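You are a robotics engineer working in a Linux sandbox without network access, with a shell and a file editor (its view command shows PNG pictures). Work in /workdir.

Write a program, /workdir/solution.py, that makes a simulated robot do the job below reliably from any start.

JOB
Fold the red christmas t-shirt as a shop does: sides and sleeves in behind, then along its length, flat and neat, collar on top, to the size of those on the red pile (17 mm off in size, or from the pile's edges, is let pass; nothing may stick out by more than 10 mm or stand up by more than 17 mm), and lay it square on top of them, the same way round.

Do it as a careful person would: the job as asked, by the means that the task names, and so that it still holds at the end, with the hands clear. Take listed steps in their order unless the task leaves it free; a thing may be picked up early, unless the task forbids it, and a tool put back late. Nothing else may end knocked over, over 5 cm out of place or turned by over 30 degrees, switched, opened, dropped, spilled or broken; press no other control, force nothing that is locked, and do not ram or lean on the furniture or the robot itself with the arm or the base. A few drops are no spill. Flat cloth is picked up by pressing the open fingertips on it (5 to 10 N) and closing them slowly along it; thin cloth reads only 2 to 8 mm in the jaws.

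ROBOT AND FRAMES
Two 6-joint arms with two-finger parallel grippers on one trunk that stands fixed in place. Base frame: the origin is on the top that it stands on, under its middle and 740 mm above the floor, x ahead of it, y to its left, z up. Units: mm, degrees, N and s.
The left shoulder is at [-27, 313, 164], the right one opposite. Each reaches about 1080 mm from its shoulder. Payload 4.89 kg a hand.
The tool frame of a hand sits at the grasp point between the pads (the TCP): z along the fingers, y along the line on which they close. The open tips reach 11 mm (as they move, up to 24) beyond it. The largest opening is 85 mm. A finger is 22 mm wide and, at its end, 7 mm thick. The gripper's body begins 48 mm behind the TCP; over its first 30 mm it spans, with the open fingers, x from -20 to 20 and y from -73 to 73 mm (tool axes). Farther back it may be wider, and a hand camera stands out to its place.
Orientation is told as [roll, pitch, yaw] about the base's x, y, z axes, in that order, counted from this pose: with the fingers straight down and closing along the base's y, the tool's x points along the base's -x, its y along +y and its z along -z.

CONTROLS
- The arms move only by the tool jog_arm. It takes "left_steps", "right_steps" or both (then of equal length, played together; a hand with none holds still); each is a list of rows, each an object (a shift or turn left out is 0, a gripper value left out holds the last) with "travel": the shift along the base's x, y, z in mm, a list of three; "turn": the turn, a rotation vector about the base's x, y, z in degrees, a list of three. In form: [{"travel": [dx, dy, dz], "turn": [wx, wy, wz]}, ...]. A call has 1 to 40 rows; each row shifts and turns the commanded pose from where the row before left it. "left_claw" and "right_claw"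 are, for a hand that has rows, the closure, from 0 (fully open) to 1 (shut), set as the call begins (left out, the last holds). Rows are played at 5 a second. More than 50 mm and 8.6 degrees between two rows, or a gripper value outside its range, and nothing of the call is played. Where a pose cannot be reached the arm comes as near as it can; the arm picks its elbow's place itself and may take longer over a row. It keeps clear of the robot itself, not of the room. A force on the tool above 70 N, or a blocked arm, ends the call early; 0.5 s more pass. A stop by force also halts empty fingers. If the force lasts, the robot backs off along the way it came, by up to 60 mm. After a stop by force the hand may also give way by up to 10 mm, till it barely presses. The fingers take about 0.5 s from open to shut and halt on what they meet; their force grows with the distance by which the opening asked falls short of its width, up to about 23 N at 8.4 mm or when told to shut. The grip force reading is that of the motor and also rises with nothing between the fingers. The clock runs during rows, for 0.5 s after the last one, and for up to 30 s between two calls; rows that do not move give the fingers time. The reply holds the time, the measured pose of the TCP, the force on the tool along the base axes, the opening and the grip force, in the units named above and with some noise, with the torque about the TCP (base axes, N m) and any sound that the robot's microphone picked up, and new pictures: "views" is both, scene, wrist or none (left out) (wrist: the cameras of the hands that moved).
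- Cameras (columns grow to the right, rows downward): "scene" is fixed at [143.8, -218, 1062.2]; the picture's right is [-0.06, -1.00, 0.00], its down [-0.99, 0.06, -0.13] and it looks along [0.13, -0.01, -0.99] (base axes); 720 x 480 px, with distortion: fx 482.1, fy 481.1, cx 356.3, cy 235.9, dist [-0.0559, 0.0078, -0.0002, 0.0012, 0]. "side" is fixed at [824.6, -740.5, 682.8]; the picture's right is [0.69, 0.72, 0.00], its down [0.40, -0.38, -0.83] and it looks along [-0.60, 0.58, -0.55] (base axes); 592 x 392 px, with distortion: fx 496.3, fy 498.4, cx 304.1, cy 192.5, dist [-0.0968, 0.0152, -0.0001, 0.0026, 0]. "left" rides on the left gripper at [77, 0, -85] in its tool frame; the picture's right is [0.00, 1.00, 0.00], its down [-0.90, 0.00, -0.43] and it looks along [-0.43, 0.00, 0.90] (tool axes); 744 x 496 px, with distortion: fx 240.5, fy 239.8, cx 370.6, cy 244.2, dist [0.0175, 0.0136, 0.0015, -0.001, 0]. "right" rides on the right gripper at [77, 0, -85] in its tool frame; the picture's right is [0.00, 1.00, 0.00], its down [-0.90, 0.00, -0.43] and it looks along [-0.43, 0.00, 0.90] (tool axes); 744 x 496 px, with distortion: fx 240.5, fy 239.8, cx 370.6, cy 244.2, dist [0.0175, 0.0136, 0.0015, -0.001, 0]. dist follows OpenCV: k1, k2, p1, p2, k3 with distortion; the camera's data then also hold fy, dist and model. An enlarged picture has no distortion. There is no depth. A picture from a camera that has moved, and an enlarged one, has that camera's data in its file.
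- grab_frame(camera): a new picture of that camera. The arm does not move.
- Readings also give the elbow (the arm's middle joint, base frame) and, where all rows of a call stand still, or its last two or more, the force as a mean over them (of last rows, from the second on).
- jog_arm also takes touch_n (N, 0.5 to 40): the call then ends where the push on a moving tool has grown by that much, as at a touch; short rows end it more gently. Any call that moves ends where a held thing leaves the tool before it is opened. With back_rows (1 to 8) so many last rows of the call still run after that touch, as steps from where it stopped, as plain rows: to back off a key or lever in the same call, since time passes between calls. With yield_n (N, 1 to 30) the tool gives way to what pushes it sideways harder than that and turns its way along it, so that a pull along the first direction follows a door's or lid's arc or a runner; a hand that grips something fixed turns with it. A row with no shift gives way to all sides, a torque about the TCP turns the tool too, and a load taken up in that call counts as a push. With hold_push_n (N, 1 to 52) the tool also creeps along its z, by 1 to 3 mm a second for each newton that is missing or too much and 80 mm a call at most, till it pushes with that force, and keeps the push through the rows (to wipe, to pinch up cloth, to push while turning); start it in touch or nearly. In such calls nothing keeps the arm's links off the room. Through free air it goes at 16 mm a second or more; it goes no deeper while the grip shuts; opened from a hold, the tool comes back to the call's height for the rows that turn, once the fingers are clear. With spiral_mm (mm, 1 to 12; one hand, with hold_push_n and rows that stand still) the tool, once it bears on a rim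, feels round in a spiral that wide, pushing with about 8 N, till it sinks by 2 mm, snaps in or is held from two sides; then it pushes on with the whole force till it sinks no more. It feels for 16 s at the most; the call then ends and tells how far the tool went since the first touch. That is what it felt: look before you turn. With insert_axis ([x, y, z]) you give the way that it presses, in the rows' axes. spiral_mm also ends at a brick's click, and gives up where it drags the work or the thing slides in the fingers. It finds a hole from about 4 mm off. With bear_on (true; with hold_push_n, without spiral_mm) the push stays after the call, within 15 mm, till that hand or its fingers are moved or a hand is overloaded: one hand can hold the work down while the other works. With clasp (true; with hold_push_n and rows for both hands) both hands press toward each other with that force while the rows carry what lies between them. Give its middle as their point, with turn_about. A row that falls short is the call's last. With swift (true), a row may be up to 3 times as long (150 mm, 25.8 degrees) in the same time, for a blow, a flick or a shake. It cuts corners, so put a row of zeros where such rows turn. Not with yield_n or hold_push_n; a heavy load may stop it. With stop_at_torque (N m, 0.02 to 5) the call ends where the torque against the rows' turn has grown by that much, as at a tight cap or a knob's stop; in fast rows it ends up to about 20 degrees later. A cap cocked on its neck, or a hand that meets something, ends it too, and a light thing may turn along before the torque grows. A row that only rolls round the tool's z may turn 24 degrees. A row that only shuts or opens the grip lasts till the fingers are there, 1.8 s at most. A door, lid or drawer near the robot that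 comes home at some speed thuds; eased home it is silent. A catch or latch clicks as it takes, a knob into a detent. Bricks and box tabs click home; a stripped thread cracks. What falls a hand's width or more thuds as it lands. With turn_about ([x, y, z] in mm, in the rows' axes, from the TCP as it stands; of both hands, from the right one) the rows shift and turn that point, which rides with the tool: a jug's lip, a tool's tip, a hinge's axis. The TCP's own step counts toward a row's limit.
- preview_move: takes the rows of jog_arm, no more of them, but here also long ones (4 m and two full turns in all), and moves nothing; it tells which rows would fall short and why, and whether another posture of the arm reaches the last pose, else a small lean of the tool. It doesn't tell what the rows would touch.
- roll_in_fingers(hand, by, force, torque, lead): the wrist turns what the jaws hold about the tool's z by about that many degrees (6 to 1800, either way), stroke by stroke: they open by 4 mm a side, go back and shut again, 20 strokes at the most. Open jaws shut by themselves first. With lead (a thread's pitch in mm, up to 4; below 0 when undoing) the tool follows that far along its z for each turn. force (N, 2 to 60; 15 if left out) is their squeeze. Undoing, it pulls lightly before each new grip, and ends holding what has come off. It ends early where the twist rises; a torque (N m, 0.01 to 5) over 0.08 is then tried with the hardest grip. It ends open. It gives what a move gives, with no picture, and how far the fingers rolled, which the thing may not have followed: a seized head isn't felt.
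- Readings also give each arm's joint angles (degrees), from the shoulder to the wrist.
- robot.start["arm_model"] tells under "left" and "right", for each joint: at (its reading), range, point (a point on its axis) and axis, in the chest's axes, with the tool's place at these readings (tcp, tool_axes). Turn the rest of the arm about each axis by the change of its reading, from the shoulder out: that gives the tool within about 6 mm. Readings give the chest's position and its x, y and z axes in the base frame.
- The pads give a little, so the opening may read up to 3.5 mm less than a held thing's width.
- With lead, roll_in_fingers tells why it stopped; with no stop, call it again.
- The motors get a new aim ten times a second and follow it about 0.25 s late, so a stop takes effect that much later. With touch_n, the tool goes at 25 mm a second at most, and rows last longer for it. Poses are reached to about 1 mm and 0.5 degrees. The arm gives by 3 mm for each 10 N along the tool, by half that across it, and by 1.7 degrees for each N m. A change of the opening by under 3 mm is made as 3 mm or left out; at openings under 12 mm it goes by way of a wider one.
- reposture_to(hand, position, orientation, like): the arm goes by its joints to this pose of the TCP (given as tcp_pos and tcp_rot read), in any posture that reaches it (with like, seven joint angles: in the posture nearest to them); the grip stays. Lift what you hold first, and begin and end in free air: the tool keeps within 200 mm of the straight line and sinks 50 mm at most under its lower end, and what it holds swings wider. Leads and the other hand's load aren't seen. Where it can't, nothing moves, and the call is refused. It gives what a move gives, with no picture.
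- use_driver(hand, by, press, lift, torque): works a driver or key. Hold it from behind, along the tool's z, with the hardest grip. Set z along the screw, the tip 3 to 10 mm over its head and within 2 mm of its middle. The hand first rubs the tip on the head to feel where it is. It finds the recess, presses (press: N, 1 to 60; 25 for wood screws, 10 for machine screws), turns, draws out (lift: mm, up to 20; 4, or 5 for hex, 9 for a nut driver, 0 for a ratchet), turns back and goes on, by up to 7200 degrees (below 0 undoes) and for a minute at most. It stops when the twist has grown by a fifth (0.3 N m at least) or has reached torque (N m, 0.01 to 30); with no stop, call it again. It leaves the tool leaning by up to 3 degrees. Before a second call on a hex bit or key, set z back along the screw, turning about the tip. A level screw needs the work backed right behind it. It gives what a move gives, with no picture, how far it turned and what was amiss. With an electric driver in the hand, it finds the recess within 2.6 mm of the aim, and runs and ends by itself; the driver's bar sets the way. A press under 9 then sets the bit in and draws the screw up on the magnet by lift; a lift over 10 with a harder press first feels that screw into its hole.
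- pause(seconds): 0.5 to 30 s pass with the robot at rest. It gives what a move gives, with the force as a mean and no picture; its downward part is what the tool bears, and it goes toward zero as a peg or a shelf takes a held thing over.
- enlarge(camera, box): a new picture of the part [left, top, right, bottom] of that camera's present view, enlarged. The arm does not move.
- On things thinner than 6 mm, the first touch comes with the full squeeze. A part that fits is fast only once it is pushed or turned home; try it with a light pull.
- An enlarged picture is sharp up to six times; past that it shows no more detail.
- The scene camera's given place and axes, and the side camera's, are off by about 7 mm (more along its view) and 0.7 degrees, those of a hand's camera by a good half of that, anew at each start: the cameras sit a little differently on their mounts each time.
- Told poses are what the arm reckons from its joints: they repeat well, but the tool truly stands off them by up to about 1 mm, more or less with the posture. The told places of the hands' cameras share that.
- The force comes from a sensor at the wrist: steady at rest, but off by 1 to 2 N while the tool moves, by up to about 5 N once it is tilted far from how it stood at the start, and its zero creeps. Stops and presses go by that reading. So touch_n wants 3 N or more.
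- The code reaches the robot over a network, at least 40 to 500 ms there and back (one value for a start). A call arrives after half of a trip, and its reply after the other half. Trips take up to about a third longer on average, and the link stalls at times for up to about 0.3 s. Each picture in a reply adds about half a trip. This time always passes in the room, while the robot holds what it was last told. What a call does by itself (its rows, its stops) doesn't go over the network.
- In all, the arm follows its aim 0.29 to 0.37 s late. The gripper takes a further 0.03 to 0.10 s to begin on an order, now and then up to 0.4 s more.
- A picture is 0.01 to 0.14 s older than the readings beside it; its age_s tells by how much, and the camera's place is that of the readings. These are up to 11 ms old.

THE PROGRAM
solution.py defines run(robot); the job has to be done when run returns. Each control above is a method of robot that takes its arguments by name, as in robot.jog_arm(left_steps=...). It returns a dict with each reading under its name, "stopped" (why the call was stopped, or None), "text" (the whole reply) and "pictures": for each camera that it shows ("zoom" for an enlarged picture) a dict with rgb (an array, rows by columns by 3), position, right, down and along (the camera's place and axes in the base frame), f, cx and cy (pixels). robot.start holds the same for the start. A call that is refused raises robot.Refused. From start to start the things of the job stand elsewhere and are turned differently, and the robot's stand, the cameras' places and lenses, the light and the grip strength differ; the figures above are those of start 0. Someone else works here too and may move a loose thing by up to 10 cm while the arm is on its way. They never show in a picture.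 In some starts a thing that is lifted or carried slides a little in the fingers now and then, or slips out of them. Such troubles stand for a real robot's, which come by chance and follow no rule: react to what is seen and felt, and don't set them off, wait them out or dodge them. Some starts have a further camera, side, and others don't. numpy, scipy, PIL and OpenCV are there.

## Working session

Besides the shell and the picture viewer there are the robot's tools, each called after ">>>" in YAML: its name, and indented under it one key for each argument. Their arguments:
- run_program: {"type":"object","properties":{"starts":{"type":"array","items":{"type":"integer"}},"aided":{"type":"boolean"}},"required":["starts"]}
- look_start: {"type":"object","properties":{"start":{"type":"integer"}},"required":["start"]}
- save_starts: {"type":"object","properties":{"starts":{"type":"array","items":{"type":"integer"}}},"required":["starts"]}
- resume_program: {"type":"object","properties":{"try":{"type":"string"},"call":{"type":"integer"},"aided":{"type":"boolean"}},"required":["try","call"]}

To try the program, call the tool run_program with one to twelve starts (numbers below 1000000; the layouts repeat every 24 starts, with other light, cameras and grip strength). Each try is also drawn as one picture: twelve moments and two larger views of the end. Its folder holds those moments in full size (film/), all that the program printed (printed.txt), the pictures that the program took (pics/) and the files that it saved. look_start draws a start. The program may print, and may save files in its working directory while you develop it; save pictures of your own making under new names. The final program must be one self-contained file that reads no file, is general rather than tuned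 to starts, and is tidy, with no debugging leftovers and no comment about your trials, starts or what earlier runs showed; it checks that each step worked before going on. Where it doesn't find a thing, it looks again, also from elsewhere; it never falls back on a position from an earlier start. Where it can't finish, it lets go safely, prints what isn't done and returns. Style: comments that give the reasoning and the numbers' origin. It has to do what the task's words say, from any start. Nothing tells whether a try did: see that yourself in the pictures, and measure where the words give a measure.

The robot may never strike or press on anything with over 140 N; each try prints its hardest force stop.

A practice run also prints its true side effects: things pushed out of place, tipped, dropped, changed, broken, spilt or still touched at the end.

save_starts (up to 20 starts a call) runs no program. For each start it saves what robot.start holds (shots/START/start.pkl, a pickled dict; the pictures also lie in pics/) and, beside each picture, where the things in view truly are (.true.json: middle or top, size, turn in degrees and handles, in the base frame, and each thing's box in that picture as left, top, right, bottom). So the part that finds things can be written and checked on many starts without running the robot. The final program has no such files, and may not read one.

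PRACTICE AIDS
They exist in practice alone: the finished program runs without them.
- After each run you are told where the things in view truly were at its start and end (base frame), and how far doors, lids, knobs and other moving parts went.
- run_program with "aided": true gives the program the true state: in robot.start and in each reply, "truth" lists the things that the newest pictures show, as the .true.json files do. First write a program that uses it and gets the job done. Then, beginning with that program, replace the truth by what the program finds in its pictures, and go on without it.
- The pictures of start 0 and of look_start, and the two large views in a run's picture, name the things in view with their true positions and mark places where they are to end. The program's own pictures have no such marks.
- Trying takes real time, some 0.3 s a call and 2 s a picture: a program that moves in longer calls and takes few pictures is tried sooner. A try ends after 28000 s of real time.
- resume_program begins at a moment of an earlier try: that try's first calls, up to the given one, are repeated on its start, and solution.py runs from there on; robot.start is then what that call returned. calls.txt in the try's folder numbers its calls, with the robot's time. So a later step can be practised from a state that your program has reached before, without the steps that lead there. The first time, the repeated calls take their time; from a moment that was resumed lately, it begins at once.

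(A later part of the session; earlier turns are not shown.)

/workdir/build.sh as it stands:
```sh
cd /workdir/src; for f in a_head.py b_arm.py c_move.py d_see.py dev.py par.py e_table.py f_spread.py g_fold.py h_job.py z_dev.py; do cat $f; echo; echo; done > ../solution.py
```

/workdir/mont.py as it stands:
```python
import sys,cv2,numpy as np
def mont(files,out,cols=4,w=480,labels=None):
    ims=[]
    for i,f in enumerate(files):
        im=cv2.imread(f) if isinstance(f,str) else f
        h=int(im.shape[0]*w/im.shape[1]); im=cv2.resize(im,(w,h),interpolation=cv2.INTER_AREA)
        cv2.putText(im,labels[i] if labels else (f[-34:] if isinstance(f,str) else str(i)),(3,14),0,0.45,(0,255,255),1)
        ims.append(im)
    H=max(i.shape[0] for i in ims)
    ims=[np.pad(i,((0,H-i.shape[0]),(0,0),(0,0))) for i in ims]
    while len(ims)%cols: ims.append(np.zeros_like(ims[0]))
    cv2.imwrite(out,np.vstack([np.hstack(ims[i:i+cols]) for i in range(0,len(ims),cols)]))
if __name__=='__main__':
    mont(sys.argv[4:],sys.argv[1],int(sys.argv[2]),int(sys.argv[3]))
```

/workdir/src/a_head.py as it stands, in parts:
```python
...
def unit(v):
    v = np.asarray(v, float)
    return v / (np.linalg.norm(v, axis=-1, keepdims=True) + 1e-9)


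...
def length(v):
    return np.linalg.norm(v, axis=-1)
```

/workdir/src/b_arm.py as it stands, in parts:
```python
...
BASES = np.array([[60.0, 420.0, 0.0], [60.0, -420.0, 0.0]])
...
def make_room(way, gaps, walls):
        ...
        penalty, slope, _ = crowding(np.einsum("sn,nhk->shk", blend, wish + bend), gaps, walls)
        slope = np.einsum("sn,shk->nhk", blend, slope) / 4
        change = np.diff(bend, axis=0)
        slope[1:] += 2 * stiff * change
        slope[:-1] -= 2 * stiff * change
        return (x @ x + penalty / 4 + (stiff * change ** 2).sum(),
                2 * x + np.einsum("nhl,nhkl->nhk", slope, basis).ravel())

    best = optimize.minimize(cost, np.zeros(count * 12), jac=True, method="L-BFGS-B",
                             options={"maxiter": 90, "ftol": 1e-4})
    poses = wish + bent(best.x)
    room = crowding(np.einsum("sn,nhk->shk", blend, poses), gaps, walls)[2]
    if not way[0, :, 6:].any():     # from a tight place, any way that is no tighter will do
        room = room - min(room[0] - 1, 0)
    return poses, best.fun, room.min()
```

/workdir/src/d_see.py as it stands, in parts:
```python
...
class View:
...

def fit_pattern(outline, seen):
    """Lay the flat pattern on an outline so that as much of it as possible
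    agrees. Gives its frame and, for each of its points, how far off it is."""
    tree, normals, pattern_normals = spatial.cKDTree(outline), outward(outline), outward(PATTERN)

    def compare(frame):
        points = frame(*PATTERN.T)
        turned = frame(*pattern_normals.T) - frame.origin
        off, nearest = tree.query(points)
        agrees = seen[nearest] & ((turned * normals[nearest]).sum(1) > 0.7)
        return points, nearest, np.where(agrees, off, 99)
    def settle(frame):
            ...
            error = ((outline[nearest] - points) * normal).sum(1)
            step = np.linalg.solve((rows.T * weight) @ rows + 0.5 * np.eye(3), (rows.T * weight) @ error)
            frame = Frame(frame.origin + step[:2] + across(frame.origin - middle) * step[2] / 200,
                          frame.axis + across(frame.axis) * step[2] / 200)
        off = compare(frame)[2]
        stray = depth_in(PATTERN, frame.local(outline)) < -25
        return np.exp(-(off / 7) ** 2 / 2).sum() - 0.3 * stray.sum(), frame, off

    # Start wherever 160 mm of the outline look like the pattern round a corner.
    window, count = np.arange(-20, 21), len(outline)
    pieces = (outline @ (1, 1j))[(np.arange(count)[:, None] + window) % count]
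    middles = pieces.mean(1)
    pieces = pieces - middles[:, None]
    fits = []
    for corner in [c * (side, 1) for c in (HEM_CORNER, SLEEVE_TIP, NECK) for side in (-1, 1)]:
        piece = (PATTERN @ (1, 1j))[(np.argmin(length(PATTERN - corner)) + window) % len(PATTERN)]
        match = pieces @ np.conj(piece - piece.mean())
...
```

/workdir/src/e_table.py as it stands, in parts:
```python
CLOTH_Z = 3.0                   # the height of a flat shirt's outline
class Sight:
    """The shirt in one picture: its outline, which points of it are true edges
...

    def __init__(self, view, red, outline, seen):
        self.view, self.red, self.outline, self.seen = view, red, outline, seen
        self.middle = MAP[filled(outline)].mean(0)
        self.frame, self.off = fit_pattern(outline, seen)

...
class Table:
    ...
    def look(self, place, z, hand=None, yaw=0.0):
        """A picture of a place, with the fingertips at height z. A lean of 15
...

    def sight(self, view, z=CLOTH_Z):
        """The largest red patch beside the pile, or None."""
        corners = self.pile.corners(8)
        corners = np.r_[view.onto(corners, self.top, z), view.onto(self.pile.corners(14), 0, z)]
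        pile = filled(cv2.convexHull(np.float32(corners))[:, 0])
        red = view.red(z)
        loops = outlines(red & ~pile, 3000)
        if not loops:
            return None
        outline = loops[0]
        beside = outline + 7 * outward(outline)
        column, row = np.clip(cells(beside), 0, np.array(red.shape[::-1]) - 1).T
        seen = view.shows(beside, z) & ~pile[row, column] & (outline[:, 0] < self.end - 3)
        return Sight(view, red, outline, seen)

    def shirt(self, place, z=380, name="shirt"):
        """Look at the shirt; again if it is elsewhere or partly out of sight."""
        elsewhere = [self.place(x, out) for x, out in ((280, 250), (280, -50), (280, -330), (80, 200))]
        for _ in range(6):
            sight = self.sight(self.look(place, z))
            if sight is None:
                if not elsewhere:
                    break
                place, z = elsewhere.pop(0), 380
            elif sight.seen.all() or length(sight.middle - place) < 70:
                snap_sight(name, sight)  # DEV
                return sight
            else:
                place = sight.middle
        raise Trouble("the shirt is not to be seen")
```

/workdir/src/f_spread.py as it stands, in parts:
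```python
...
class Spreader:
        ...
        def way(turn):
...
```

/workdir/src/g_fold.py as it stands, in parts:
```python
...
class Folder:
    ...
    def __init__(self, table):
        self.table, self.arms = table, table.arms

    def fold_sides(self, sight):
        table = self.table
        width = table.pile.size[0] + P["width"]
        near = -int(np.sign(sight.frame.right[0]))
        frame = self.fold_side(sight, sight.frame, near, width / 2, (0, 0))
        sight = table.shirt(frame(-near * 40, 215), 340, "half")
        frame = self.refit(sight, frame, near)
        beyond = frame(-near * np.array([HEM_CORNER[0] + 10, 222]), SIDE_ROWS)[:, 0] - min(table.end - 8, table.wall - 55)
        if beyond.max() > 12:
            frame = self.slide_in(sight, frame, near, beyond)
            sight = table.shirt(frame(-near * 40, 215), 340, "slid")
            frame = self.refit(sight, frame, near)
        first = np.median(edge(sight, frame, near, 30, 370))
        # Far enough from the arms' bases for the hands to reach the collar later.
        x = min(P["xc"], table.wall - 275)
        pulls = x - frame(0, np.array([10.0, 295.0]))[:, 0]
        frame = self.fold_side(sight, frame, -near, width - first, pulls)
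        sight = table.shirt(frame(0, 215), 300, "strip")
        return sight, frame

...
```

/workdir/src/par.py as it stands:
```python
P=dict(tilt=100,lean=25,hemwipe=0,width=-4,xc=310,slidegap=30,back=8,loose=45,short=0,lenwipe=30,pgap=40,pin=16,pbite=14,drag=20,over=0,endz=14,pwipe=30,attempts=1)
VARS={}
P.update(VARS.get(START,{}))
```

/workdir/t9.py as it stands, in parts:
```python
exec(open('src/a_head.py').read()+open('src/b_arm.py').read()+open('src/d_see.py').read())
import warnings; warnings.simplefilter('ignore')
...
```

```bash
cd /workdir; python3 - <<'E'
s=open('src/b_arm.py').read()
s=s.replace('''    best = optimize.minimize(cost, np.zeros(count * 12), jac=True,''','''    # Close to its own base an arm has to lean outwards, so the search starts there.
    out = wish[..., :2] - BASES[:, :2]
    lean = unit(out + (100, 0)) * np.maximum(300 - length(out), 0)[..., None] / 5
    first = np.zeros(wish.shape)
    first[..., 4:] = np.einsum("nhkl,nhl->nhk", basis[..., 4:, 4:], lean) / np.maximum(way[..., 10:], 15) ** 2
    best = optimize.minimize(cost, first.ravel(), jac=True,''')
open('src/b_arm.py','w').write(s)
s=open('src/d_see.py').read()
s=s.replace('''def fit_pattern(outline, seen):
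    """Lay the flat pattern on an outline so that as much of it as possible
    agrees. Gives its frame and, for each of its points, how far off it is."""''','''def fit_pattern(outline, seen, expected=None):
    """Lay the flat pattern on an outline so that as much of it as possible
    agrees, near the expected frame if there is one. Gives its frame and, for
    each of its points, how far off it is."""''')
s=s.replace('''    # Start wherever 160 mm''','''    if expected:
        return settle(expected)[1:]
    # Start wherever 160 mm''')
open('src/d_see.py','w').write(s)
s=open('src/e_table.py').read()
s=s.replace("def __init__(self, view, red, outline, seen):","def __init__(self, view, red, outline, seen, expected):").replace("fit_pattern(outline, seen)","fit_pattern(outline, seen, expected)")
s=s.replace("def sight(self, view, z=CLOTH_Z):","def sight(self, view, expected=None, z=CLOTH_Z):").replace("Sight(view, red, outline, seen)","Sight(view, red, outline, seen, expected)")
s=s.replace('def shirt(self, place, z=380, name="shirt"):','def shirt(self, place, z=380, name="shirt", expected=None):').replace("self.sight(self.look(place, z))","self.sight(self.look(place, z), expected)")
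open('src/e_table.py','w').write(s)
s=open('src/g_fold.py').read()
s=s.replace('340, "half")','340, "half", frame)').replace('340, "slid")','340, "slid", frame)').replace('300, "strip")','300, "strip", frame)')
open('src/g_fold.py','w').write(s)
E
sh build.sh; export OMP_NUM_THREADS=1 OPENBLAS_NUM_THREADS=1; echo 0 1 4 5 7 8 9 13 14 16 20 | xargs -n1 -P2 python3 t2.py 2>&1 | grep -v '^  ' | sed "s/'//g" | cut -c1-420; python3 t2.py 16 show=40 | head -12| cut -c1-200
```

```text
0 t 200.4 real 18.7 18.6 [22.3(01) , 0.44(1,), 0.01(0,), 2.6(10), 11.1(10), 22.5(01) , 22.7(01) , 5.3(01) , 0.45(01), 5.0(01), 45.5(01)] layouts [270.5, 61.2] [270.5, 61.2] [0.21, -0.98]
1 t 191.8 real 20.8 20.6 [32.5(01) , 29.6(01) , 0.26(1,), 0.0(0,), 3.7(10), 12.4(10), 33.0(01) , 33.2(01) , 9.0(01) , 0.45(01), 4.6(01), 23.0(01)] layouts [270.5, 28.1] [285.5, 28.1] [0.21, -0.98]
5 t 178.4 real 15.9 15.8 [11.9(10) , 0.39(0,), 0.01(1,), 1.4(10), 7.2(10), 11.8(10) , 12.3(10) , 0.57(10), 1.28(01), 48.4(10)] layouts [330, -65.2] [330, -65.2] [0.17, 0.98]
4 t 216.5 real 32.3 32.0 [99.8(01), 40.4(01) , 33.1(01) , 29.6(01) , 0.7(1,), 0.02(0,), 6.2(10), 19.0(10), 103.9(01), 3.5(10), 12.5(10), 16.4(01), 29.6(01) , 29.7(01) , 10.6(01) , 0.45(01), 4.9(01), 15.4(10) ] layouts [228.5, 35.4] [273.5, 35.4] [0.21, -0.98]
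8 t 178.6 real 15.2 15.2 [9.2(10) , 0.24(0,), 0.0(1,), 1.12(10), 6.8(10), 9.4(10) , 9.9(10) , 0.58(10), 1.38(01), 55.0(10)] layouts [330, -80.4] [330, -80.4] [0.17, 0.98]
can_fold [(41321, -105), (41278, -95), (40975, -104), (41120, -95), (266, -2), (41122, -95), (553, -6), (290, -1), (287, -1), (574, -6), (292, 0), (292, 0)]
7 t 222.3 real 32.2 32.0 [180.7(10), 61.2(01) , 34.9(01) , 30.7(01) , 26.8(01) , 5.2(1,), 0.0(0,), 5.2(10), 15.2(10), 4.2(10), 10.3(10), 18.5(01), 27.4(01) , 27.9(01) , 13.2(01) , 0.45(01), 8.3(01), 15.0(10) ] layouts [270.5, -4.6] [345.5, -4.6] [0.14, -0.99]
9 t 204.8 real 16.9 16.8 [7.5(10) , 0.44(0,), 0.0(1,), 0.87(10), 7.0(10), 7.8(10) , 8.0(10) , 0.4(10) , 7.5(10), 1.74(01), 74.7(10)] layouts [316.5, -100] [316.5, -100] [0.18, 0.98]
13 t 200.3 real 22.7 22.5 [34.1(10) , 31.0(10) , 28.4(10) , 1.3(0,), 0.01(1,), 3.7(10), 14.7(10), 34.5(10) , 34.7(10) , 7.7(10) , 7.3(10), 6.0(01), 49.2(10)] layouts [264, -27.3] [294, -27.3] [0.12, 0.99]
14 t 178.4 real 14.2 14.1 [6.0(10) , 0.6(0,), 0.01(1,), 1.67(10), 5.5(10), 6.4(10) , 6.8(10), 0.56(10), 1.71(01), 59.4(10)] layouts [330, -100] [330, -100] [0.17, 0.98]
16 t 179.6 real 14.5 14.5 [6.0(10) , 0.05(0,), 0.01(1,), 1.7(10), 5.4(10), 6.4(10) , 6.8(10), 0.57(10), 2.6(01), 26.7(10)] layouts [330, -100] [330, -100] [0.17, 0.98]
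20 t 183.0 real 15.2 15.1 [10.3(10) , 0.06(0,), 0.01(1,), 2.1(10), 6.9(10), 10.7(10) , 11.2(10) , 0.53(10), 2.3(01), 23.3(10)] layouts [330, -73.4] [330, -73.4] [0.17, 0.98]
16 t 179.6 real 14.4 14.4 ['6.0(10) ', '0.05(0,)', '0.01(1,)', '1.7(10)', '5.4(10)', '6.4(10) ', '6.8(10)', '0.57(10)', '2.6(01)', '26.7(10)'] layouts [330, -100] [330, -100] [0.17, 0.98]
```

```bash
cd /workdir; python3 - <<'E'
s=open('src/par.py').read()
s=s.replace("VARS={}","VARS={20:dict(pgap=50),8:dict(lean=0),14:dict(lenwipe=0),11:dict(pwipe=0),9:dict(slidegap=0),0:dict(slidegap=0),6:dict(slidegap=0),2:dict(slidegap=0,lean=0)}")
open('src/par.py','w').write(s)
E
sh build.sh; export OMP_NUM_THREADS=1 OPENBLAS_NUM_THREADS=1; python3 t2.py 6 | cut -c1-300
```

```text
6 t 198.2 real 19.5 19.5 ['12.7(01) ', '0.15(1,)', '0.0(0,)', '1.07(10)', '9.1(10)', '12.4(01) ', '12.4(01) ', '4.1(01)', '0.5(01)', '4.5(01)', '17.9(01)'] layouts [270.5, 100] [270.5, 100] [0.21, -0.98]
```

>>> run_program:
  starts: [16,20,8,14,11,9,13,0,1,6,19,2]
  aided: true

```text
start 16: the program ran to its end; ended at 342 s after 141 calls; force stops 0; side effects: xmas tee is still touched; picture: runs/013_start16/film.png
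truly, at the start (base frame, mm): red christmas t-shirt middle [257.0, 42.0, 26.0], its own corners (two of the hem, then the upper outer ends) [[276.0, 43.0, 1.0], [222.0, 82.0, 1.0], [187.0, 106.0, 5.0], [347.0, 2.0, 1.0]], the middle of its top edge [210.0, 147.0, 1.0], 24% lying open; folded red t-shirt middle [267.0, -276.0, 31.0], turned -99.0 degrees; folded red t-shirt middle [277.0, -279.0, 10.0], turned -101.0 degrees
truly, at the end (base frame, mm): red christmas t-shirt middle [210.0, 55.0, 14.0], its own corners (two of the hem, then the upper outer ends) [[221.0, -80.0, 6.0], [210.0, -122.0, 3.0], [317.0, 54.0, 1.0], [246.0, 133.0, 37.0]], the middle of its top edge [249.0, 212.0, 19.0], 39% lying open; folded red t-shirt middle [267.0, -276.0, 31.0], turned -99.0 degrees; folded red t-shirt middle [277.0, -279.0, 10.0], turned -101.0 degrees
Trouble: the shirt does not come to lie flat

start 20: the program ran to its end; ended at 281 s after 115 calls; force stops 0; side effects: none; picture: runs/013_start20/film.png
truly, at the start (base frame, mm): red christmas t-shirt middle [243.0, 8.0, 26.0], its own corners (two of the hem, then the upper outer ends) [[260.0, 0.0, 1.0], [228.0, 59.0, 1.0], [208.0, 96.0, 5.0], [306.0, -68.0, 1.0]], the middle of its top edge [247.0, 123.0, 1.0], 24% lying open; folded red t-shirt middle [264.0, -224.0, 31.0], turned -70.0 degrees; folded red t-shirt middle [272.0, -215.0, 10.0], turned -72.0 degrees
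truly, at the end (base frame, mm): red christmas t-shirt middle [240.0, -238.0, 56.0], its own corners (two of the hem, then the upper outer ends) [[313.0, -174.0, 45.0], [337.0, -233.0, 52.0], [249.0, -242.0, 51.0], [235.0, -204.0, 60.0]], the middle of its top edge [341.0, -184.0, 46.0], 29% lying open; folded red t-shirt middle [260.0, -231.0, 31.0], turned -68.0 degrees; folded red t-shirt middle [268.0, -223.0, 10.0], turned -71.0 degrees

start 8: the program ran to its end; ended at 39 s after 17 calls; force stops 0; side effects: none; picture: runs/013_start8/film.png
truly, at the start (base frame, mm): red christmas t-shirt middle [227.0, 110.0, 26.0], its own corners (two of the hem, then the upper outer ends) [[243.0, 100.0, 1.0], [221.0, 163.0, 1.0], [206.0, 202.0, 5.0], [278.0, 25.0, 1.0]], the middle of its top edge [248.0, 223.0, 1.0], 24% lying open
truly, at the end (base frame, mm): red christmas t-shirt middle [227.0, 110.0, 26.0], its own corners (two of the hem, then the upper outer ends) [[243.0, 100.0, 1.0], [221.0, 163.0, 1.0], [206.0, 202.0, 5.0], [278.0, 25.0, 1.0]], the middle of its top edge [248.0, 223.0, 1.0], 24% lying open; folded red t-shirt middle [145.0, -207.0, 31.0], turned -95.0 degrees; folded red t-shirt middle [155.0, -209.0, 10.0], turned -98.0 degrees
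EXC a move ended early: out of reach

start 14: the program ran to its end; ended at 395 s after 140 calls; force stops 0; side effects: xmas tee is still touched; picture: runs/013_start14/film.png
truly, at the start (base frame, mm): red christmas t-shirt middle [238.0, 142.0, 26.0], its own corners (two of the hem, then the upper outer ends) [[257.0, 142.0, 1.0], [204.0, 183.0, 1.0], [170.0, 208.0, 5.0], [327.0, 99.0, 1.0]], the middle of its top edge [194.0, 248.0, 1.0], 24% lying open; folded red t-shirt middle [251.0, -272.0, 31.0], turned -74.0 degrees; folded red t-shirt middle [261.0, -261.0, 10.0], turned -76.0 degrees
truly, at the end (base frame, mm): red christmas t-shirt middle [224.0, 51.0, 11.0], its own corners (two of the hem, then the upper outer ends) [[191.0, -158.0, 5.0], [320.0, -58.0, 9.0], [188.0, 173.0, 21.0], [372.0, -24.0, 3.0]], the middle of its top edge [260.0, 208.0, 2.0], 43% lying open; folded red t-shirt middle [261.0, -261.0, 10.0], turned -76.0 degrees; folded red t-shirt middle [251.0, -272.0, 31.0], turned -74.0 degrees
Trouble: the shirt does not come to lie flat

start 11: the program ran to its end; ended at 169 s after 60 calls; force stops 0; side effects: xmas tee is still touched; picture: runs/013_start11/film.png
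truly, at the start (base frame, mm): red christmas t-shirt middle [206.0, 66.0, 26.0], its own corners (two of the hem, then the upper outer ends) [[220.0, 53.0, 1.0], [211.0, 120.0, 1.0], [205.0, 161.0, 5.0], [238.0, -27.0, 1.0]], the middle of its top edge [251.0, 172.0, 1.0], 24% lying open; folded red t-shirt middle [197.0, -207.0, 31.0], turned -83.0 degrees
truly, at the end (base frame, mm): red christmas t-shirt middle [304.0, 139.0, 36.0], its own corners (two of the hem, then the upper outer ends) [[345.0, 232.0, 2.0], [317.0, 201.0, 57.0], [236.0, 122.0, 1.0], [344.0, 111.0, 1.0]], the middle of its top edge [331.0, 169.0, 2.0], 16% lying open; folded red t-shirt middle [209.0, -198.0, 10.0], turned -86.0 degrees; folded red t-shirt middle [197.0, -207.0, 31.0], turned -83.0 degrees
Trouble: the shirt's tail is not to be seen

start 9: the program ran to its end; ended at 347 s after 130 calls; force stops 0; side effects: xmas tee is still touched; picture: runs/013_start9/film.png
truly, at the start (base frame, mm): red christmas t-shirt middle [218.0, 116.0, 26.0], its own corners (two of the hem, then the upper outer ends) [[235.0, 108.0, 1.0], [206.0, 168.0, 1.0], [188.0, 206.0, 5.0], [277.0, 37.0, 1.0]], the middle of its top edge [228.0, 231.0, 1.0], 24% lying open
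truly, at the end (base frame, mm): red christmas t-shirt middle [204.0, 73.0, 14.0], its own corners (two of the hem, then the upper outer ends) [[194.0, -106.0, 40.0], [323.0, 3.0, 5.0], [220.0, 276.0, 7.0], [267.0, 16.0, 2.0]], the middle of its top edge [159.0, 206.0, 1.0], 33% lying open; folded red t-shirt middle [144.0, -225.0, 10.0], turned -93.0 degrees; folded red t-shirt middle [133.0, -231.0, 31.0], turned -92.0 degrees
Trouble: the shirt does not come to lie flat

start 13: the program ran to its end; ended at 387 s after 144 calls; force stops 1, the hardest at 70 N; side effects: none; picture: runs/013_start13/film.png
truly, at the start (base frame, mm): red christmas t-shirt middle [123.0, 162.0, 26.0], its own corners (two of the hem, then the upper outer ends) [[139.0, 152.0, 1.0], [116.0, 215.0, 1.0], [101.0, 254.0, 5.0], [175.0, 78.0, 1.0]], the middle of its top edge [143.0, 275.0, 1.0], 24% lying open; folded red t-shirt middle [176.0, -175.0, 31.0], turned -72.0 degrees; folded red t-shirt middle [185.0, -165.0, 10.0], turned -74.0 degrees
truly, at the end (base frame, mm): red christmas t-shirt middle [303.0, 203.0, 19.0], its own corners (two of the hem, then the upper outer ends) [[383.0, 207.0, 2.0], [473.0, 149.0, 10.0], [398.0, 134.0, 1.0], [82.0, 295.0, 26.0]], the middle of its top edge [192.0, 209.0, 2.0], 31% lying open; folded red t-shirt middle [185.0, -165.0, 10.0], turned -74.0 degrees; folded red t-shirt middle [176.0, -175.0, 31.0], turned -72.0 degrees
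Trouble: a move ended early: stopped in row 4 (left hand): the force on the tool passed its limit at 70 N (the readings are from after the stop); the commanded pose is now the measured one

start 0: the program ran to its end; ended at 217 s after 83 calls; force stops 0; side effects: xmas tee is still touched; picture: runs/013_start0/film.png
truly, at the start (base frame, mm): red christmas t-shirt middle [228.0, -138.0, 26.0], its own corners (two of the hem, then the upper outer ends) [[211.0, -130.0, 1.0], [241.0, -189.0, 1.0], [260.0, -227.0, 5.0], [167.0, -60.0, 1.0]], the middle of its top edge [220.0, -252.0, 1.0], 24% lying open
truly, at the end (base frame, mm): red christmas t-shirt middle [311.0, -162.0, 27.0], its own corners (two of the hem, then the upper outer ends) [[365.0, -193.0, 3.0], [292.0, -155.0, 103.0], [277.0, -135.0, 13.0], [201.0, -130.0, 1.0]], the middle of its top edge [339.0, -61.0, 14.0], 21% lying open; folded red t-shirt middle [121.0, 214.0, 10.0], turned 114.0 degrees; folded red t-shirt middle [128.0, 219.0, 31.0], turned 116.0 degrees
Trouble: a move ended early: stopped in row 19 (right hand): the held thing left the tool; the commanded pose is now the measured one

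start 1: the program ran to its end; ended at 176 s after 74 calls; force stops 0; side effects: none; picture: runs/013_start1/film.png
truly, at the start (base frame, mm): red christmas t-shirt middle [124.0, -143.0, 26.0], its own corners (two of the hem, then the upper outer ends) [[105.0, -142.0, 1.0], [155.0, -186.0, 1.0], [187.0, -214.0, 5.0], [39.0, -93.0, 1.0]], the middle of its top edge [160.0, -252.0, 1.0], 24% lying open
truly, at the end (base frame, mm): red christmas t-shirt middle [202.0, -101.0, 18.0], its own corners (two of the hem, then the upper outer ends) [[238.0, -254.0, 4.0], [187.0, -328.0, 4.0], [259.0, -101.0, 1.0], [239.0, 29.0, 17.0]], the middle of its top edge [186.0, 74.0, 15.0], 38% lying open; folded red t-shirt middle [194.0, 184.0, 31.0], turned 114.0 degrees; folded red t-shirt middle [186.0, 177.0, 10.0], turned 111.0 degrees
Trouble: a move ended early: out of reach

start 6: the program ran to its end; ended at 221 s after 90 calls; force stops 0; side effects: none; picture: runs/013_start6/film.png
truly, at the start (base frame, mm): red christmas t-shirt middle [217.0, 20.0, 26.0], its own corners (two of the hem, then the upper outer ends) [[199.0, 26.0, 1.0], [234.0, -31.0, 1.0], [256.0, -66.0, 5.0], [149.0, 92.0, 1.0]], the middle of its top edge [219.0, -95.0, 1.0], 24% lying open; folded red t-shirt middle [308.0, 364.0, 31.0], turned 91.0 degrees; folded red t-shirt middle [298.0, 361.0, 10.0], turned 88.0 degrees
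truly, at the end (base frame, mm): red christmas t-shirt middle [183.0, 108.0, 18.0], its own corners (two of the hem, then the upper outer ends) [[167.0, -40.0, 2.0], [208.0, -101.0, 22.0], [142.0, 121.0, 1.0], [234.0, 243.0, 1.0]], the middle of its top edge [147.0, 283.0, 3.0], 28% lying open; folded red t-shirt middle [313.0, 367.0, 31.0], turned 91.0 degrees; folded red t-shirt middle [303.0, 364.0, 10.0], turned 88.0 degrees
Trouble: a move ended early: out of reach

start 19: the program ran to its end; ended at 312 s after 114 calls; force stops 0; side effects: none; picture: runs/013_start19/film.png
truly, at the start (base frame, mm): red christmas t-shirt middle [165.0, -84.0, 26.0], its own corners (two of the hem, then the upper outer ends) [[148.0, -74.0, 1.0], [172.0, -137.0, 1.0], [187.0, -176.0, 5.0], [112.0, 0.0, 1.0]], the middle of its top edge [146.0, -197.0, 1.0], 24% lying open; folded red t-shirt middle [297.0, 217.0, 31.0], turned 88.0 degrees; folded red t-shirt middle [287.0, 216.0, 10.0], turned 85.0 degrees
truly, at the end (base frame, mm): red christmas t-shirt middle [358.0, -346.0, 8.0], its own corners (two of the hem, then the upper outer ends) [[230.0, -363.0, 37.0], [504.0, -299.0, -12.0], [453.0, -357.0, -107.0], [175.0, -334.0, 1.0]], the middle of its top edge [329.0, -347.0, 2.0], 26% lying open
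Trouble: a move ended early: out of reach

start 2: the program ran to its end; ended at 260 s after 106 calls; force stops 0; side effects: none; picture: runs/013_start2/film.png
truly, at the start (base frame, mm): red christmas t-shirt middle [160.0, -120.0, 26.0], its own corners (two of the hem, then the upper outer ends) [[141.0, -122.0, 1.0], [196.0, -160.0, 1.0], [231.0, -183.0, 5.0], [69.0, -82.0, 1.0]], the middle of its top edge [209.0, -225.0, 1.0], 24% lying open; folded red t-shirt middle [264.0, 175.0, 31.0], turned 86.0 degrees; folded red t-shirt middle [254.0, 176.0, 10.0], turned 83.0 degrees
truly, at the end (base frame, mm): red christmas t-shirt middle [272.0, -166.0, 16.0], its own corners (two of the hem, then the upper outer ends) [[236.0, -162.0, 2.0], [77.0, -116.0, 3.0], [160.0, -111.0, 1.0], [467.0, -194.0, -32.0]], the middle of its top edge [366.0, -191.0, 1.0], 30% lying open; folded red t-shirt middle [254.0, 176.0, 10.0], turned 83.0 degrees; folded red t-shirt middle [264.0, 175.0, 31.0], turned 86.0 degrees
Trouble: a move ended early: out of reach
```

```bash
cd /workdir; cat > sheet.py <<'E'
"""python3 sheet.py run out width cols start[:a-b]... -> one row of snaps per start"""
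import sys,glob,cv2,numpy as np
from mont import mont
run,out,w,cols=sys.argv[1],sys.argv[2],int(sys.argv[3]),int(sys.argv[4]); pat=sys.argv[5].split(','); ims=[];L=[]
for k in sys.argv[6:]:
    fs=[f for f in sorted(glob.glob(f'runs/{run}_start{k}/s[0-9]*.png')) if any(p in f.split('/')[-1] for p in pat)]
    for f in fs:
        im=cv2.imread(f); h=max(im.shape[:2]); ims.append(np.pad(im,((0,h-im.shape[0]),(0,h-im.shape[1]),(0,0)))); L.append(f"{k} {f.split('/')[-1][1:-4]}")
mont(ims,out,cols,w,L)
E
python3 sheet.py 013 v/m.png 220 9 shirt,half,slid,strip,packet,final,hang 16 20 14 11 9 13; grep -h -E '^(end|calib|pile|real|layouts)' runs/013_start{16,20,0,1}/log.txt | cut -c1-230
```

```text
end 652.5 0.01
calib 5 [210, -267, 40, -0, -0, -0, -0, 0, -0, 0, -0, -0, 0, 0, 0] [0.8, 1.4, 0.4, -0.1, -0.6, 2, -0.6, -0.4, 0.7, 0]
pile [270.7, -274.5] -99.1 [180.1, 219.1] 40.0 [212.6, -266.9] [1.6, -58.5]
layouts [330, -100] [330, -100] [0.17, 0.98]
real 1683.4 14.9
end 657.0 0.01
calib 6 [209, -242, 40, 0, 0, -0, -0, 0, 0, 0, 0, -0, -0, 1, 0] [0.5, 0.5, -0.5, 0.1, 0.9, 0.4, -2.2, -2, 0.4, 0.2, -0.3, 0.9]
pile [266.5, -220.7] -69.7 [178.9, 217.4] 40.0 [210.1, -241.6] [0.1, -60.1]
layouts [330, -79.1] [330, -79.1] [0.17, 0.98]
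pile [263.3, -227.3] -68.3 [178, 218.6] 40.0 [206.2, -249.2] [-0.9, -61.1]
real 1223.1 21.4
end 453.0 0.18
calib 2 [180, 245, 40, 1, -0, -0, -0, -0, -0, 0, 0, 0, 0, 0, 0] [0.47, 0.24, -0.52, -0.63]
pile [129.7, 219.1] -243.6 [179.9, 214.7] 39.9 [179.1, 243.8] [0.1, -55.1]
layouts [275, 70.9] [275, 70.9] [0.21, -0.98]
real 917.0 20.4
end 451.5 0.18
calib 8 [247, 207, 39, 0, 0, -0, 0, -0, 0, 0, 0, 0, -0, 0, 0] [-0.37, 0.08, 0.74, -0.17, -0.1, 0.87, 0.22, 0.34, -0.13, -0.44, 0.36, 0.09, 0.42, 0.09, -0.16, 0.22]
pile [197.5, 185.1] -247.5 [174.5, 207] 39.4 [246.6, 206.4] [0.9, -53.5]
layouts [273.5, 44.9] [273.5, 44.9] [0.21, -0.98]
real 710.7 10.5
```

View /workdir/v/m.png

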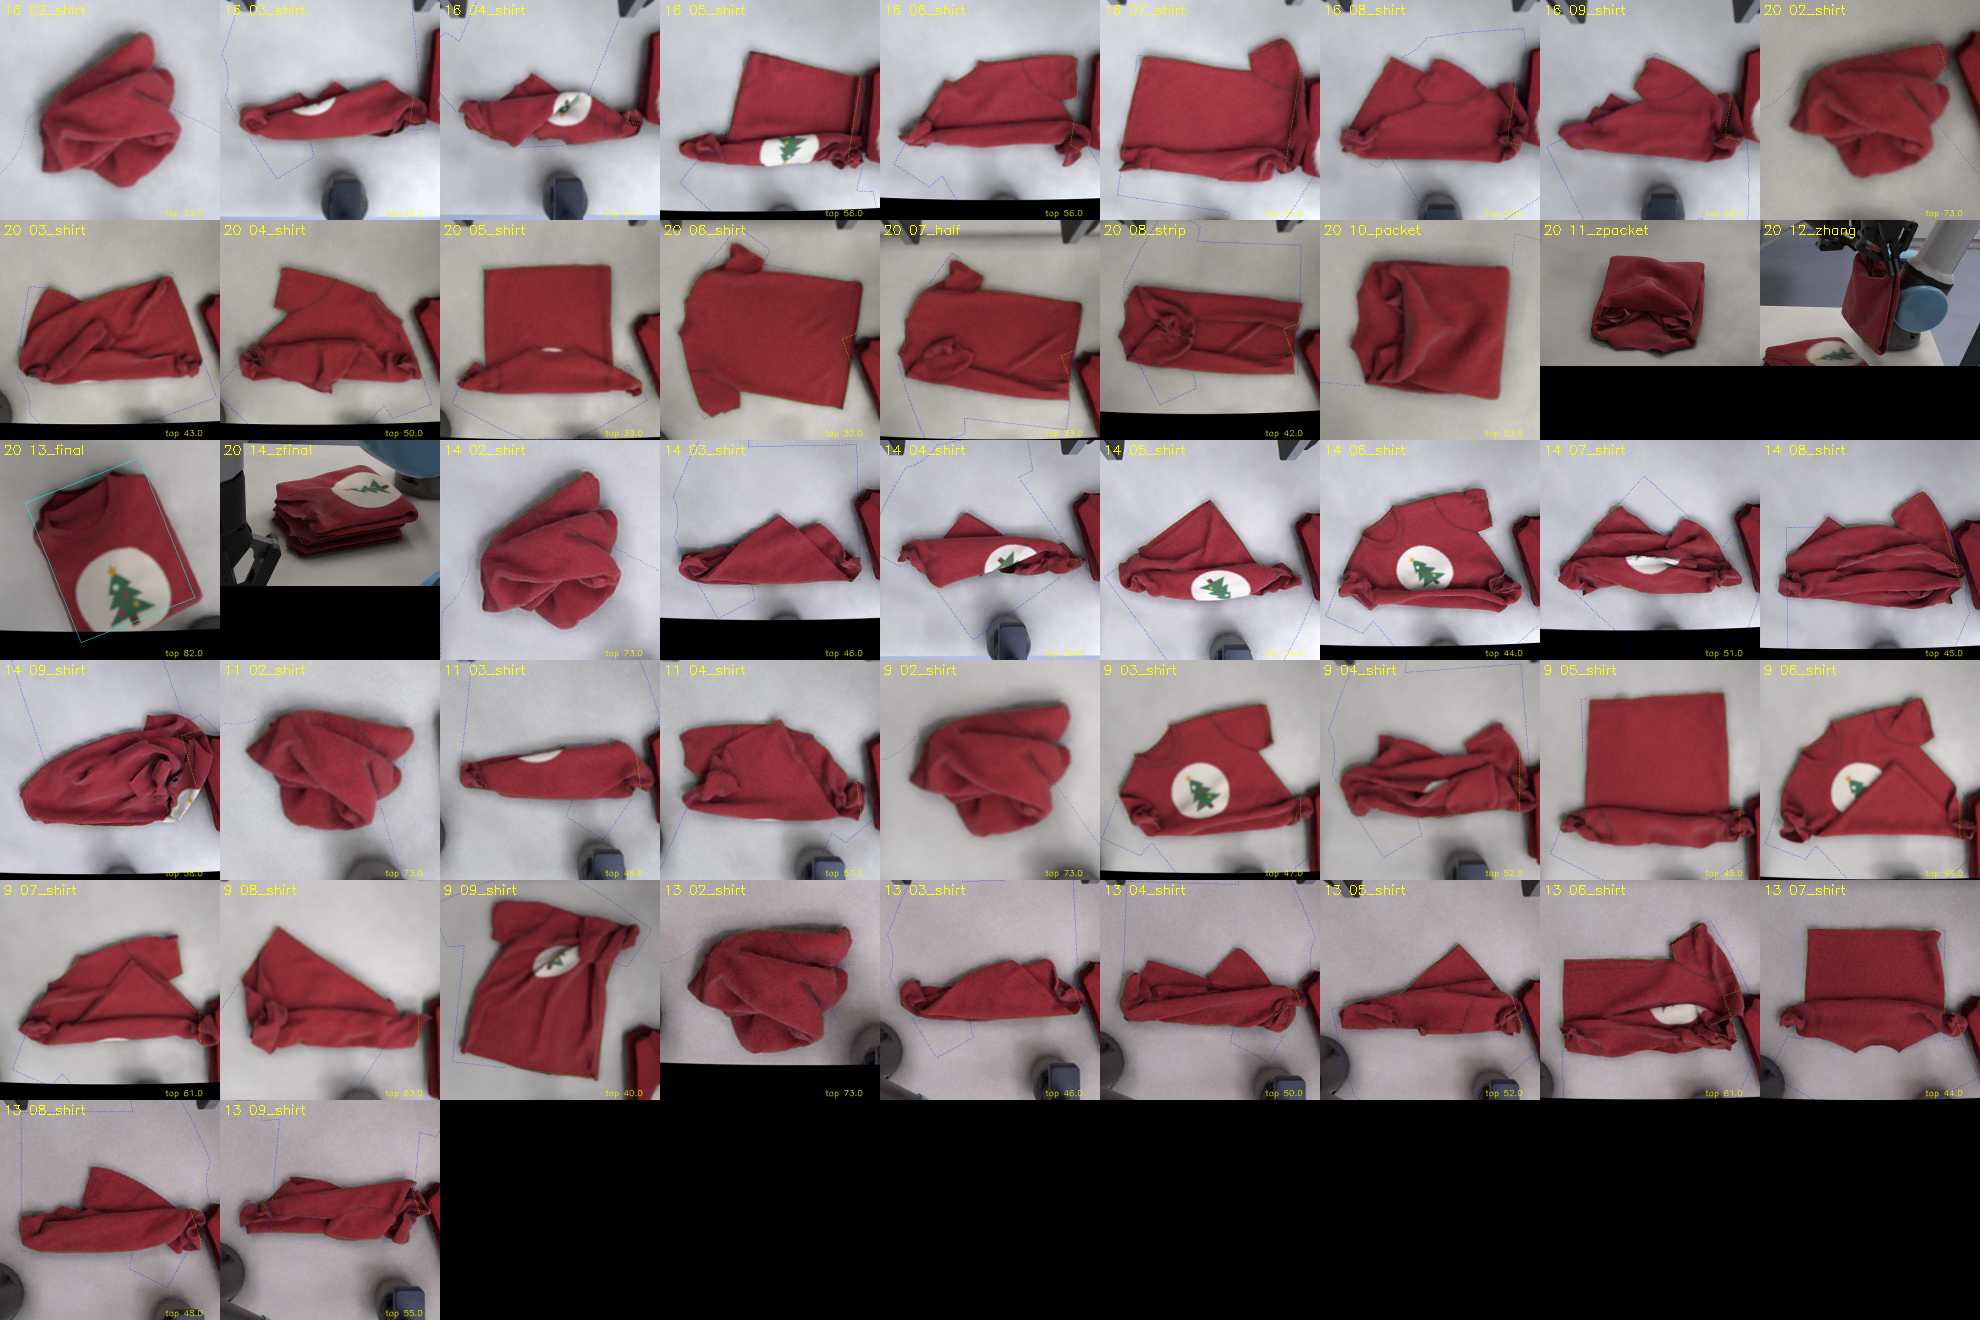

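```bash
cd /workdir; python3 mont.py v/m.png 4 450 runs/013_start20/s{01,06,07,08,10,11,12,13,14}*.png runs/013_start{16,1,0}/s01*.png; grep -v '^ ' runs/013_start20/log.txt | tail -26 | cut -c1-250; for k in 8 1 6 19 2 0 13; do echo == $k; grep -B3 -A1 -E '^    !.*(reach|limit|left the)' runs/013_start$k/log.txt | grep -v '^    T' | cut -c1-250 | tail -4; done
```

```text
choice 0.0 (1,) 2
snap 5 shirt top 39.0
ready? 0.77 [470.1, 104.8] -179.1 False
spread 0.58 [True, True, False, False] False
choice 1.84 (1, 0) 4
choice 6.3 (1, 0) 4
hem -100.9 79.1 5 (1, 0) [330, -79.1] [0.17, 0.98]
snap 6 shirt top 32.0
ready? 0.87 [327.6, -109.3] 79.8 False
choice 5.2 (1, 0) 8
side -1 87.5 [147.9, 209.3] [0, 0] [306.9, -105.5] 79.8
choice 5.0 (1, 0) 8
snap 7 half top 33.0
half [-14.7, 4.9] 3.2 [87, 89, 92, 94, 95, 94, 93, 91, 89, 87, 86, 84, 81]
side 1 83.4 [149.6, 203.5] [-12.1, -46.7] [341.7, -114.7] 83.0
choice 0.43 (1, 0) 8
snap 8 strip top 42.0
strip [197.6, 442.4] [82, 87, 90, 93, 96, 97, 98, 98, 97, 97, 99, 98, 94] [95, 95, 97, 99, 99, 98, 98, 97, 95, 95, 97, 98, 96] (3.2, 420.5) (0.73, 427.3)
choice 2.2 (0, 1) 8
pile [263.3, -227.3] -68.3 [178, 218.6] 40.0 [206.2, -249.2] [-0.9, -61.1]
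snap 9 pile top 53.0
snap 10 packet top 53.0
packet [207.1, 236.2] [[1, 211], [1, 218]] [104, 101, 100, 103, 103, 101] [103, 102, 99, 97, 99, 98]
choice 25.3 (1, 0) 4
snap 13 final top 82.0
real 1223.1 21.4
== 8
    ! ["right hand out of reach, approached as far as the arm can: row 3 (row 3: the arm would meet the robot's body; short by 12.0 mm and 6.0 degrees)"]
calib 2 [88, -201, 40, -0, 0, 0, 0, -0, 0, 0, 0, 0, 0, 0, 0] [0.49, 0.26, -0.2, -0.27]
   measure_pile/look 39.3 | [390,420,260,-75,0,0] F[0,0,1] 85.3/0 | [284,-205,260,0,16,0] F[0,1,0] 85.3/0
    ! ["right hand out of reach, approached as far as the arm can: row 2 (row 2: the arm would meet the robot's body; short by 21.0 mm and 4.0 degrees)"]
== 1
choice 26.0 (1,) 3
tip [153.6, -339.2] [0.51, 0.86]
   pinch/press 175.2 | [390,420,260,0,0,0] F[0,0,0] 24.8/0 | [161,-327,11,153,30,-3] F[-1,0,1] 44.9/0
    ! ["right hand out of reach, approached as far as the arm can: row 28 (row 28: the arm would meet the robot's body; short by 7.0 mm and 3.0 degrees)"]
== 6
choice 8.3 (1,) 2
tip [148.8, 297.8] [0.52, -0.85]
   pinch/press 220.4 | [422,259,274,-3,-5,-27] F[1,0,0] 85.1/0 | [156,286,6,30,15,3] F[-1,0,0] 45.2/0
    ! ['right hand out of reach, approached as far as the arm can: row 20 (row 20: the arm would meet the other arm; short by 6.0 mm and 1.0 degrees)']
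== 19
    ! ['left hand out of reach, approached as far as the arm can: row 4 (row 4: the arm would meet the other arm; short by 3.0 mm and 1.0 degrees)']
TROUBLE a move ended early: out of reach ['stretch:428', 'shift:331', 'move:327', 'play:321']
   set_down 308.0 | [142,-140,90,13,4,35] F[0,1,-1] 3.2/37 | [458,-119,90,180,-11,37] F[-2,0,-1] 3.2/8
    ! ['left hand out of reach, approached as far as the arm can: row 1 (row 1: the arm would meet the other arm; short by 31.0 mm and 1.0 degrees)']
== 2
   lay_by_hem/pinch 250.8 | [176,63,2,-94,0,0] F[1,0,12] 3.2/22 | [179,-329,7,-94,6,29] F[-1,0,4] 4.0/6
   lay_by_hem/follow 255.7 | [242,-439,440,12,2,30] F[0,0,-1] 2.5/22 | [507,-360,440,12,0,-2] F[0,0,0] 3.6/5
    ! ['left hand out of reach, approached as far as the arm can: row 21 (row 21: the arm would meet the other arm; short by 14.0 mm and 3.0 degrees)', 'right hand out of reach, approached as far as the arm can: row 21 (row 21: the arm would meet the
== 0
--
   lay_by_hem/pinch 208.0 | [122,57,0,13,0,0] F[0,-1,6] 2.5/23 | [405,115,1,193,0,0] F[0,-2,6] 1.1/22
   lay_by_hem/follow 212.4 | [508,-364,440,-168,-10,32] F[0,0,-1] 2.5/23 | [243,-413,440,12,23,29] F[0,0,0] 0.0/18
    ! ['stopped in row 19 (right hand): the held thing left the tool; the commanded pose is now the measured one']
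== 13
--
    ! ["stopped in row 5 (left hand): the force on the tool changed by as much as was asked; the commanded pose now lies on the row's line, as far along as the tool got"]
   spread/lay_by_hem 382.3 | [423,-78,8,-11,-1,-7] F[-4,-1,-4] 2.9/34 | [111,5,8,-11,2,-10] F[2,-1,0] 4.0/34
    ! ['stopped in row 4 (left hand): the force on the tool passed its limit at 70 N (the readings are from after the stop); the commanded pose is now the measured one']
```

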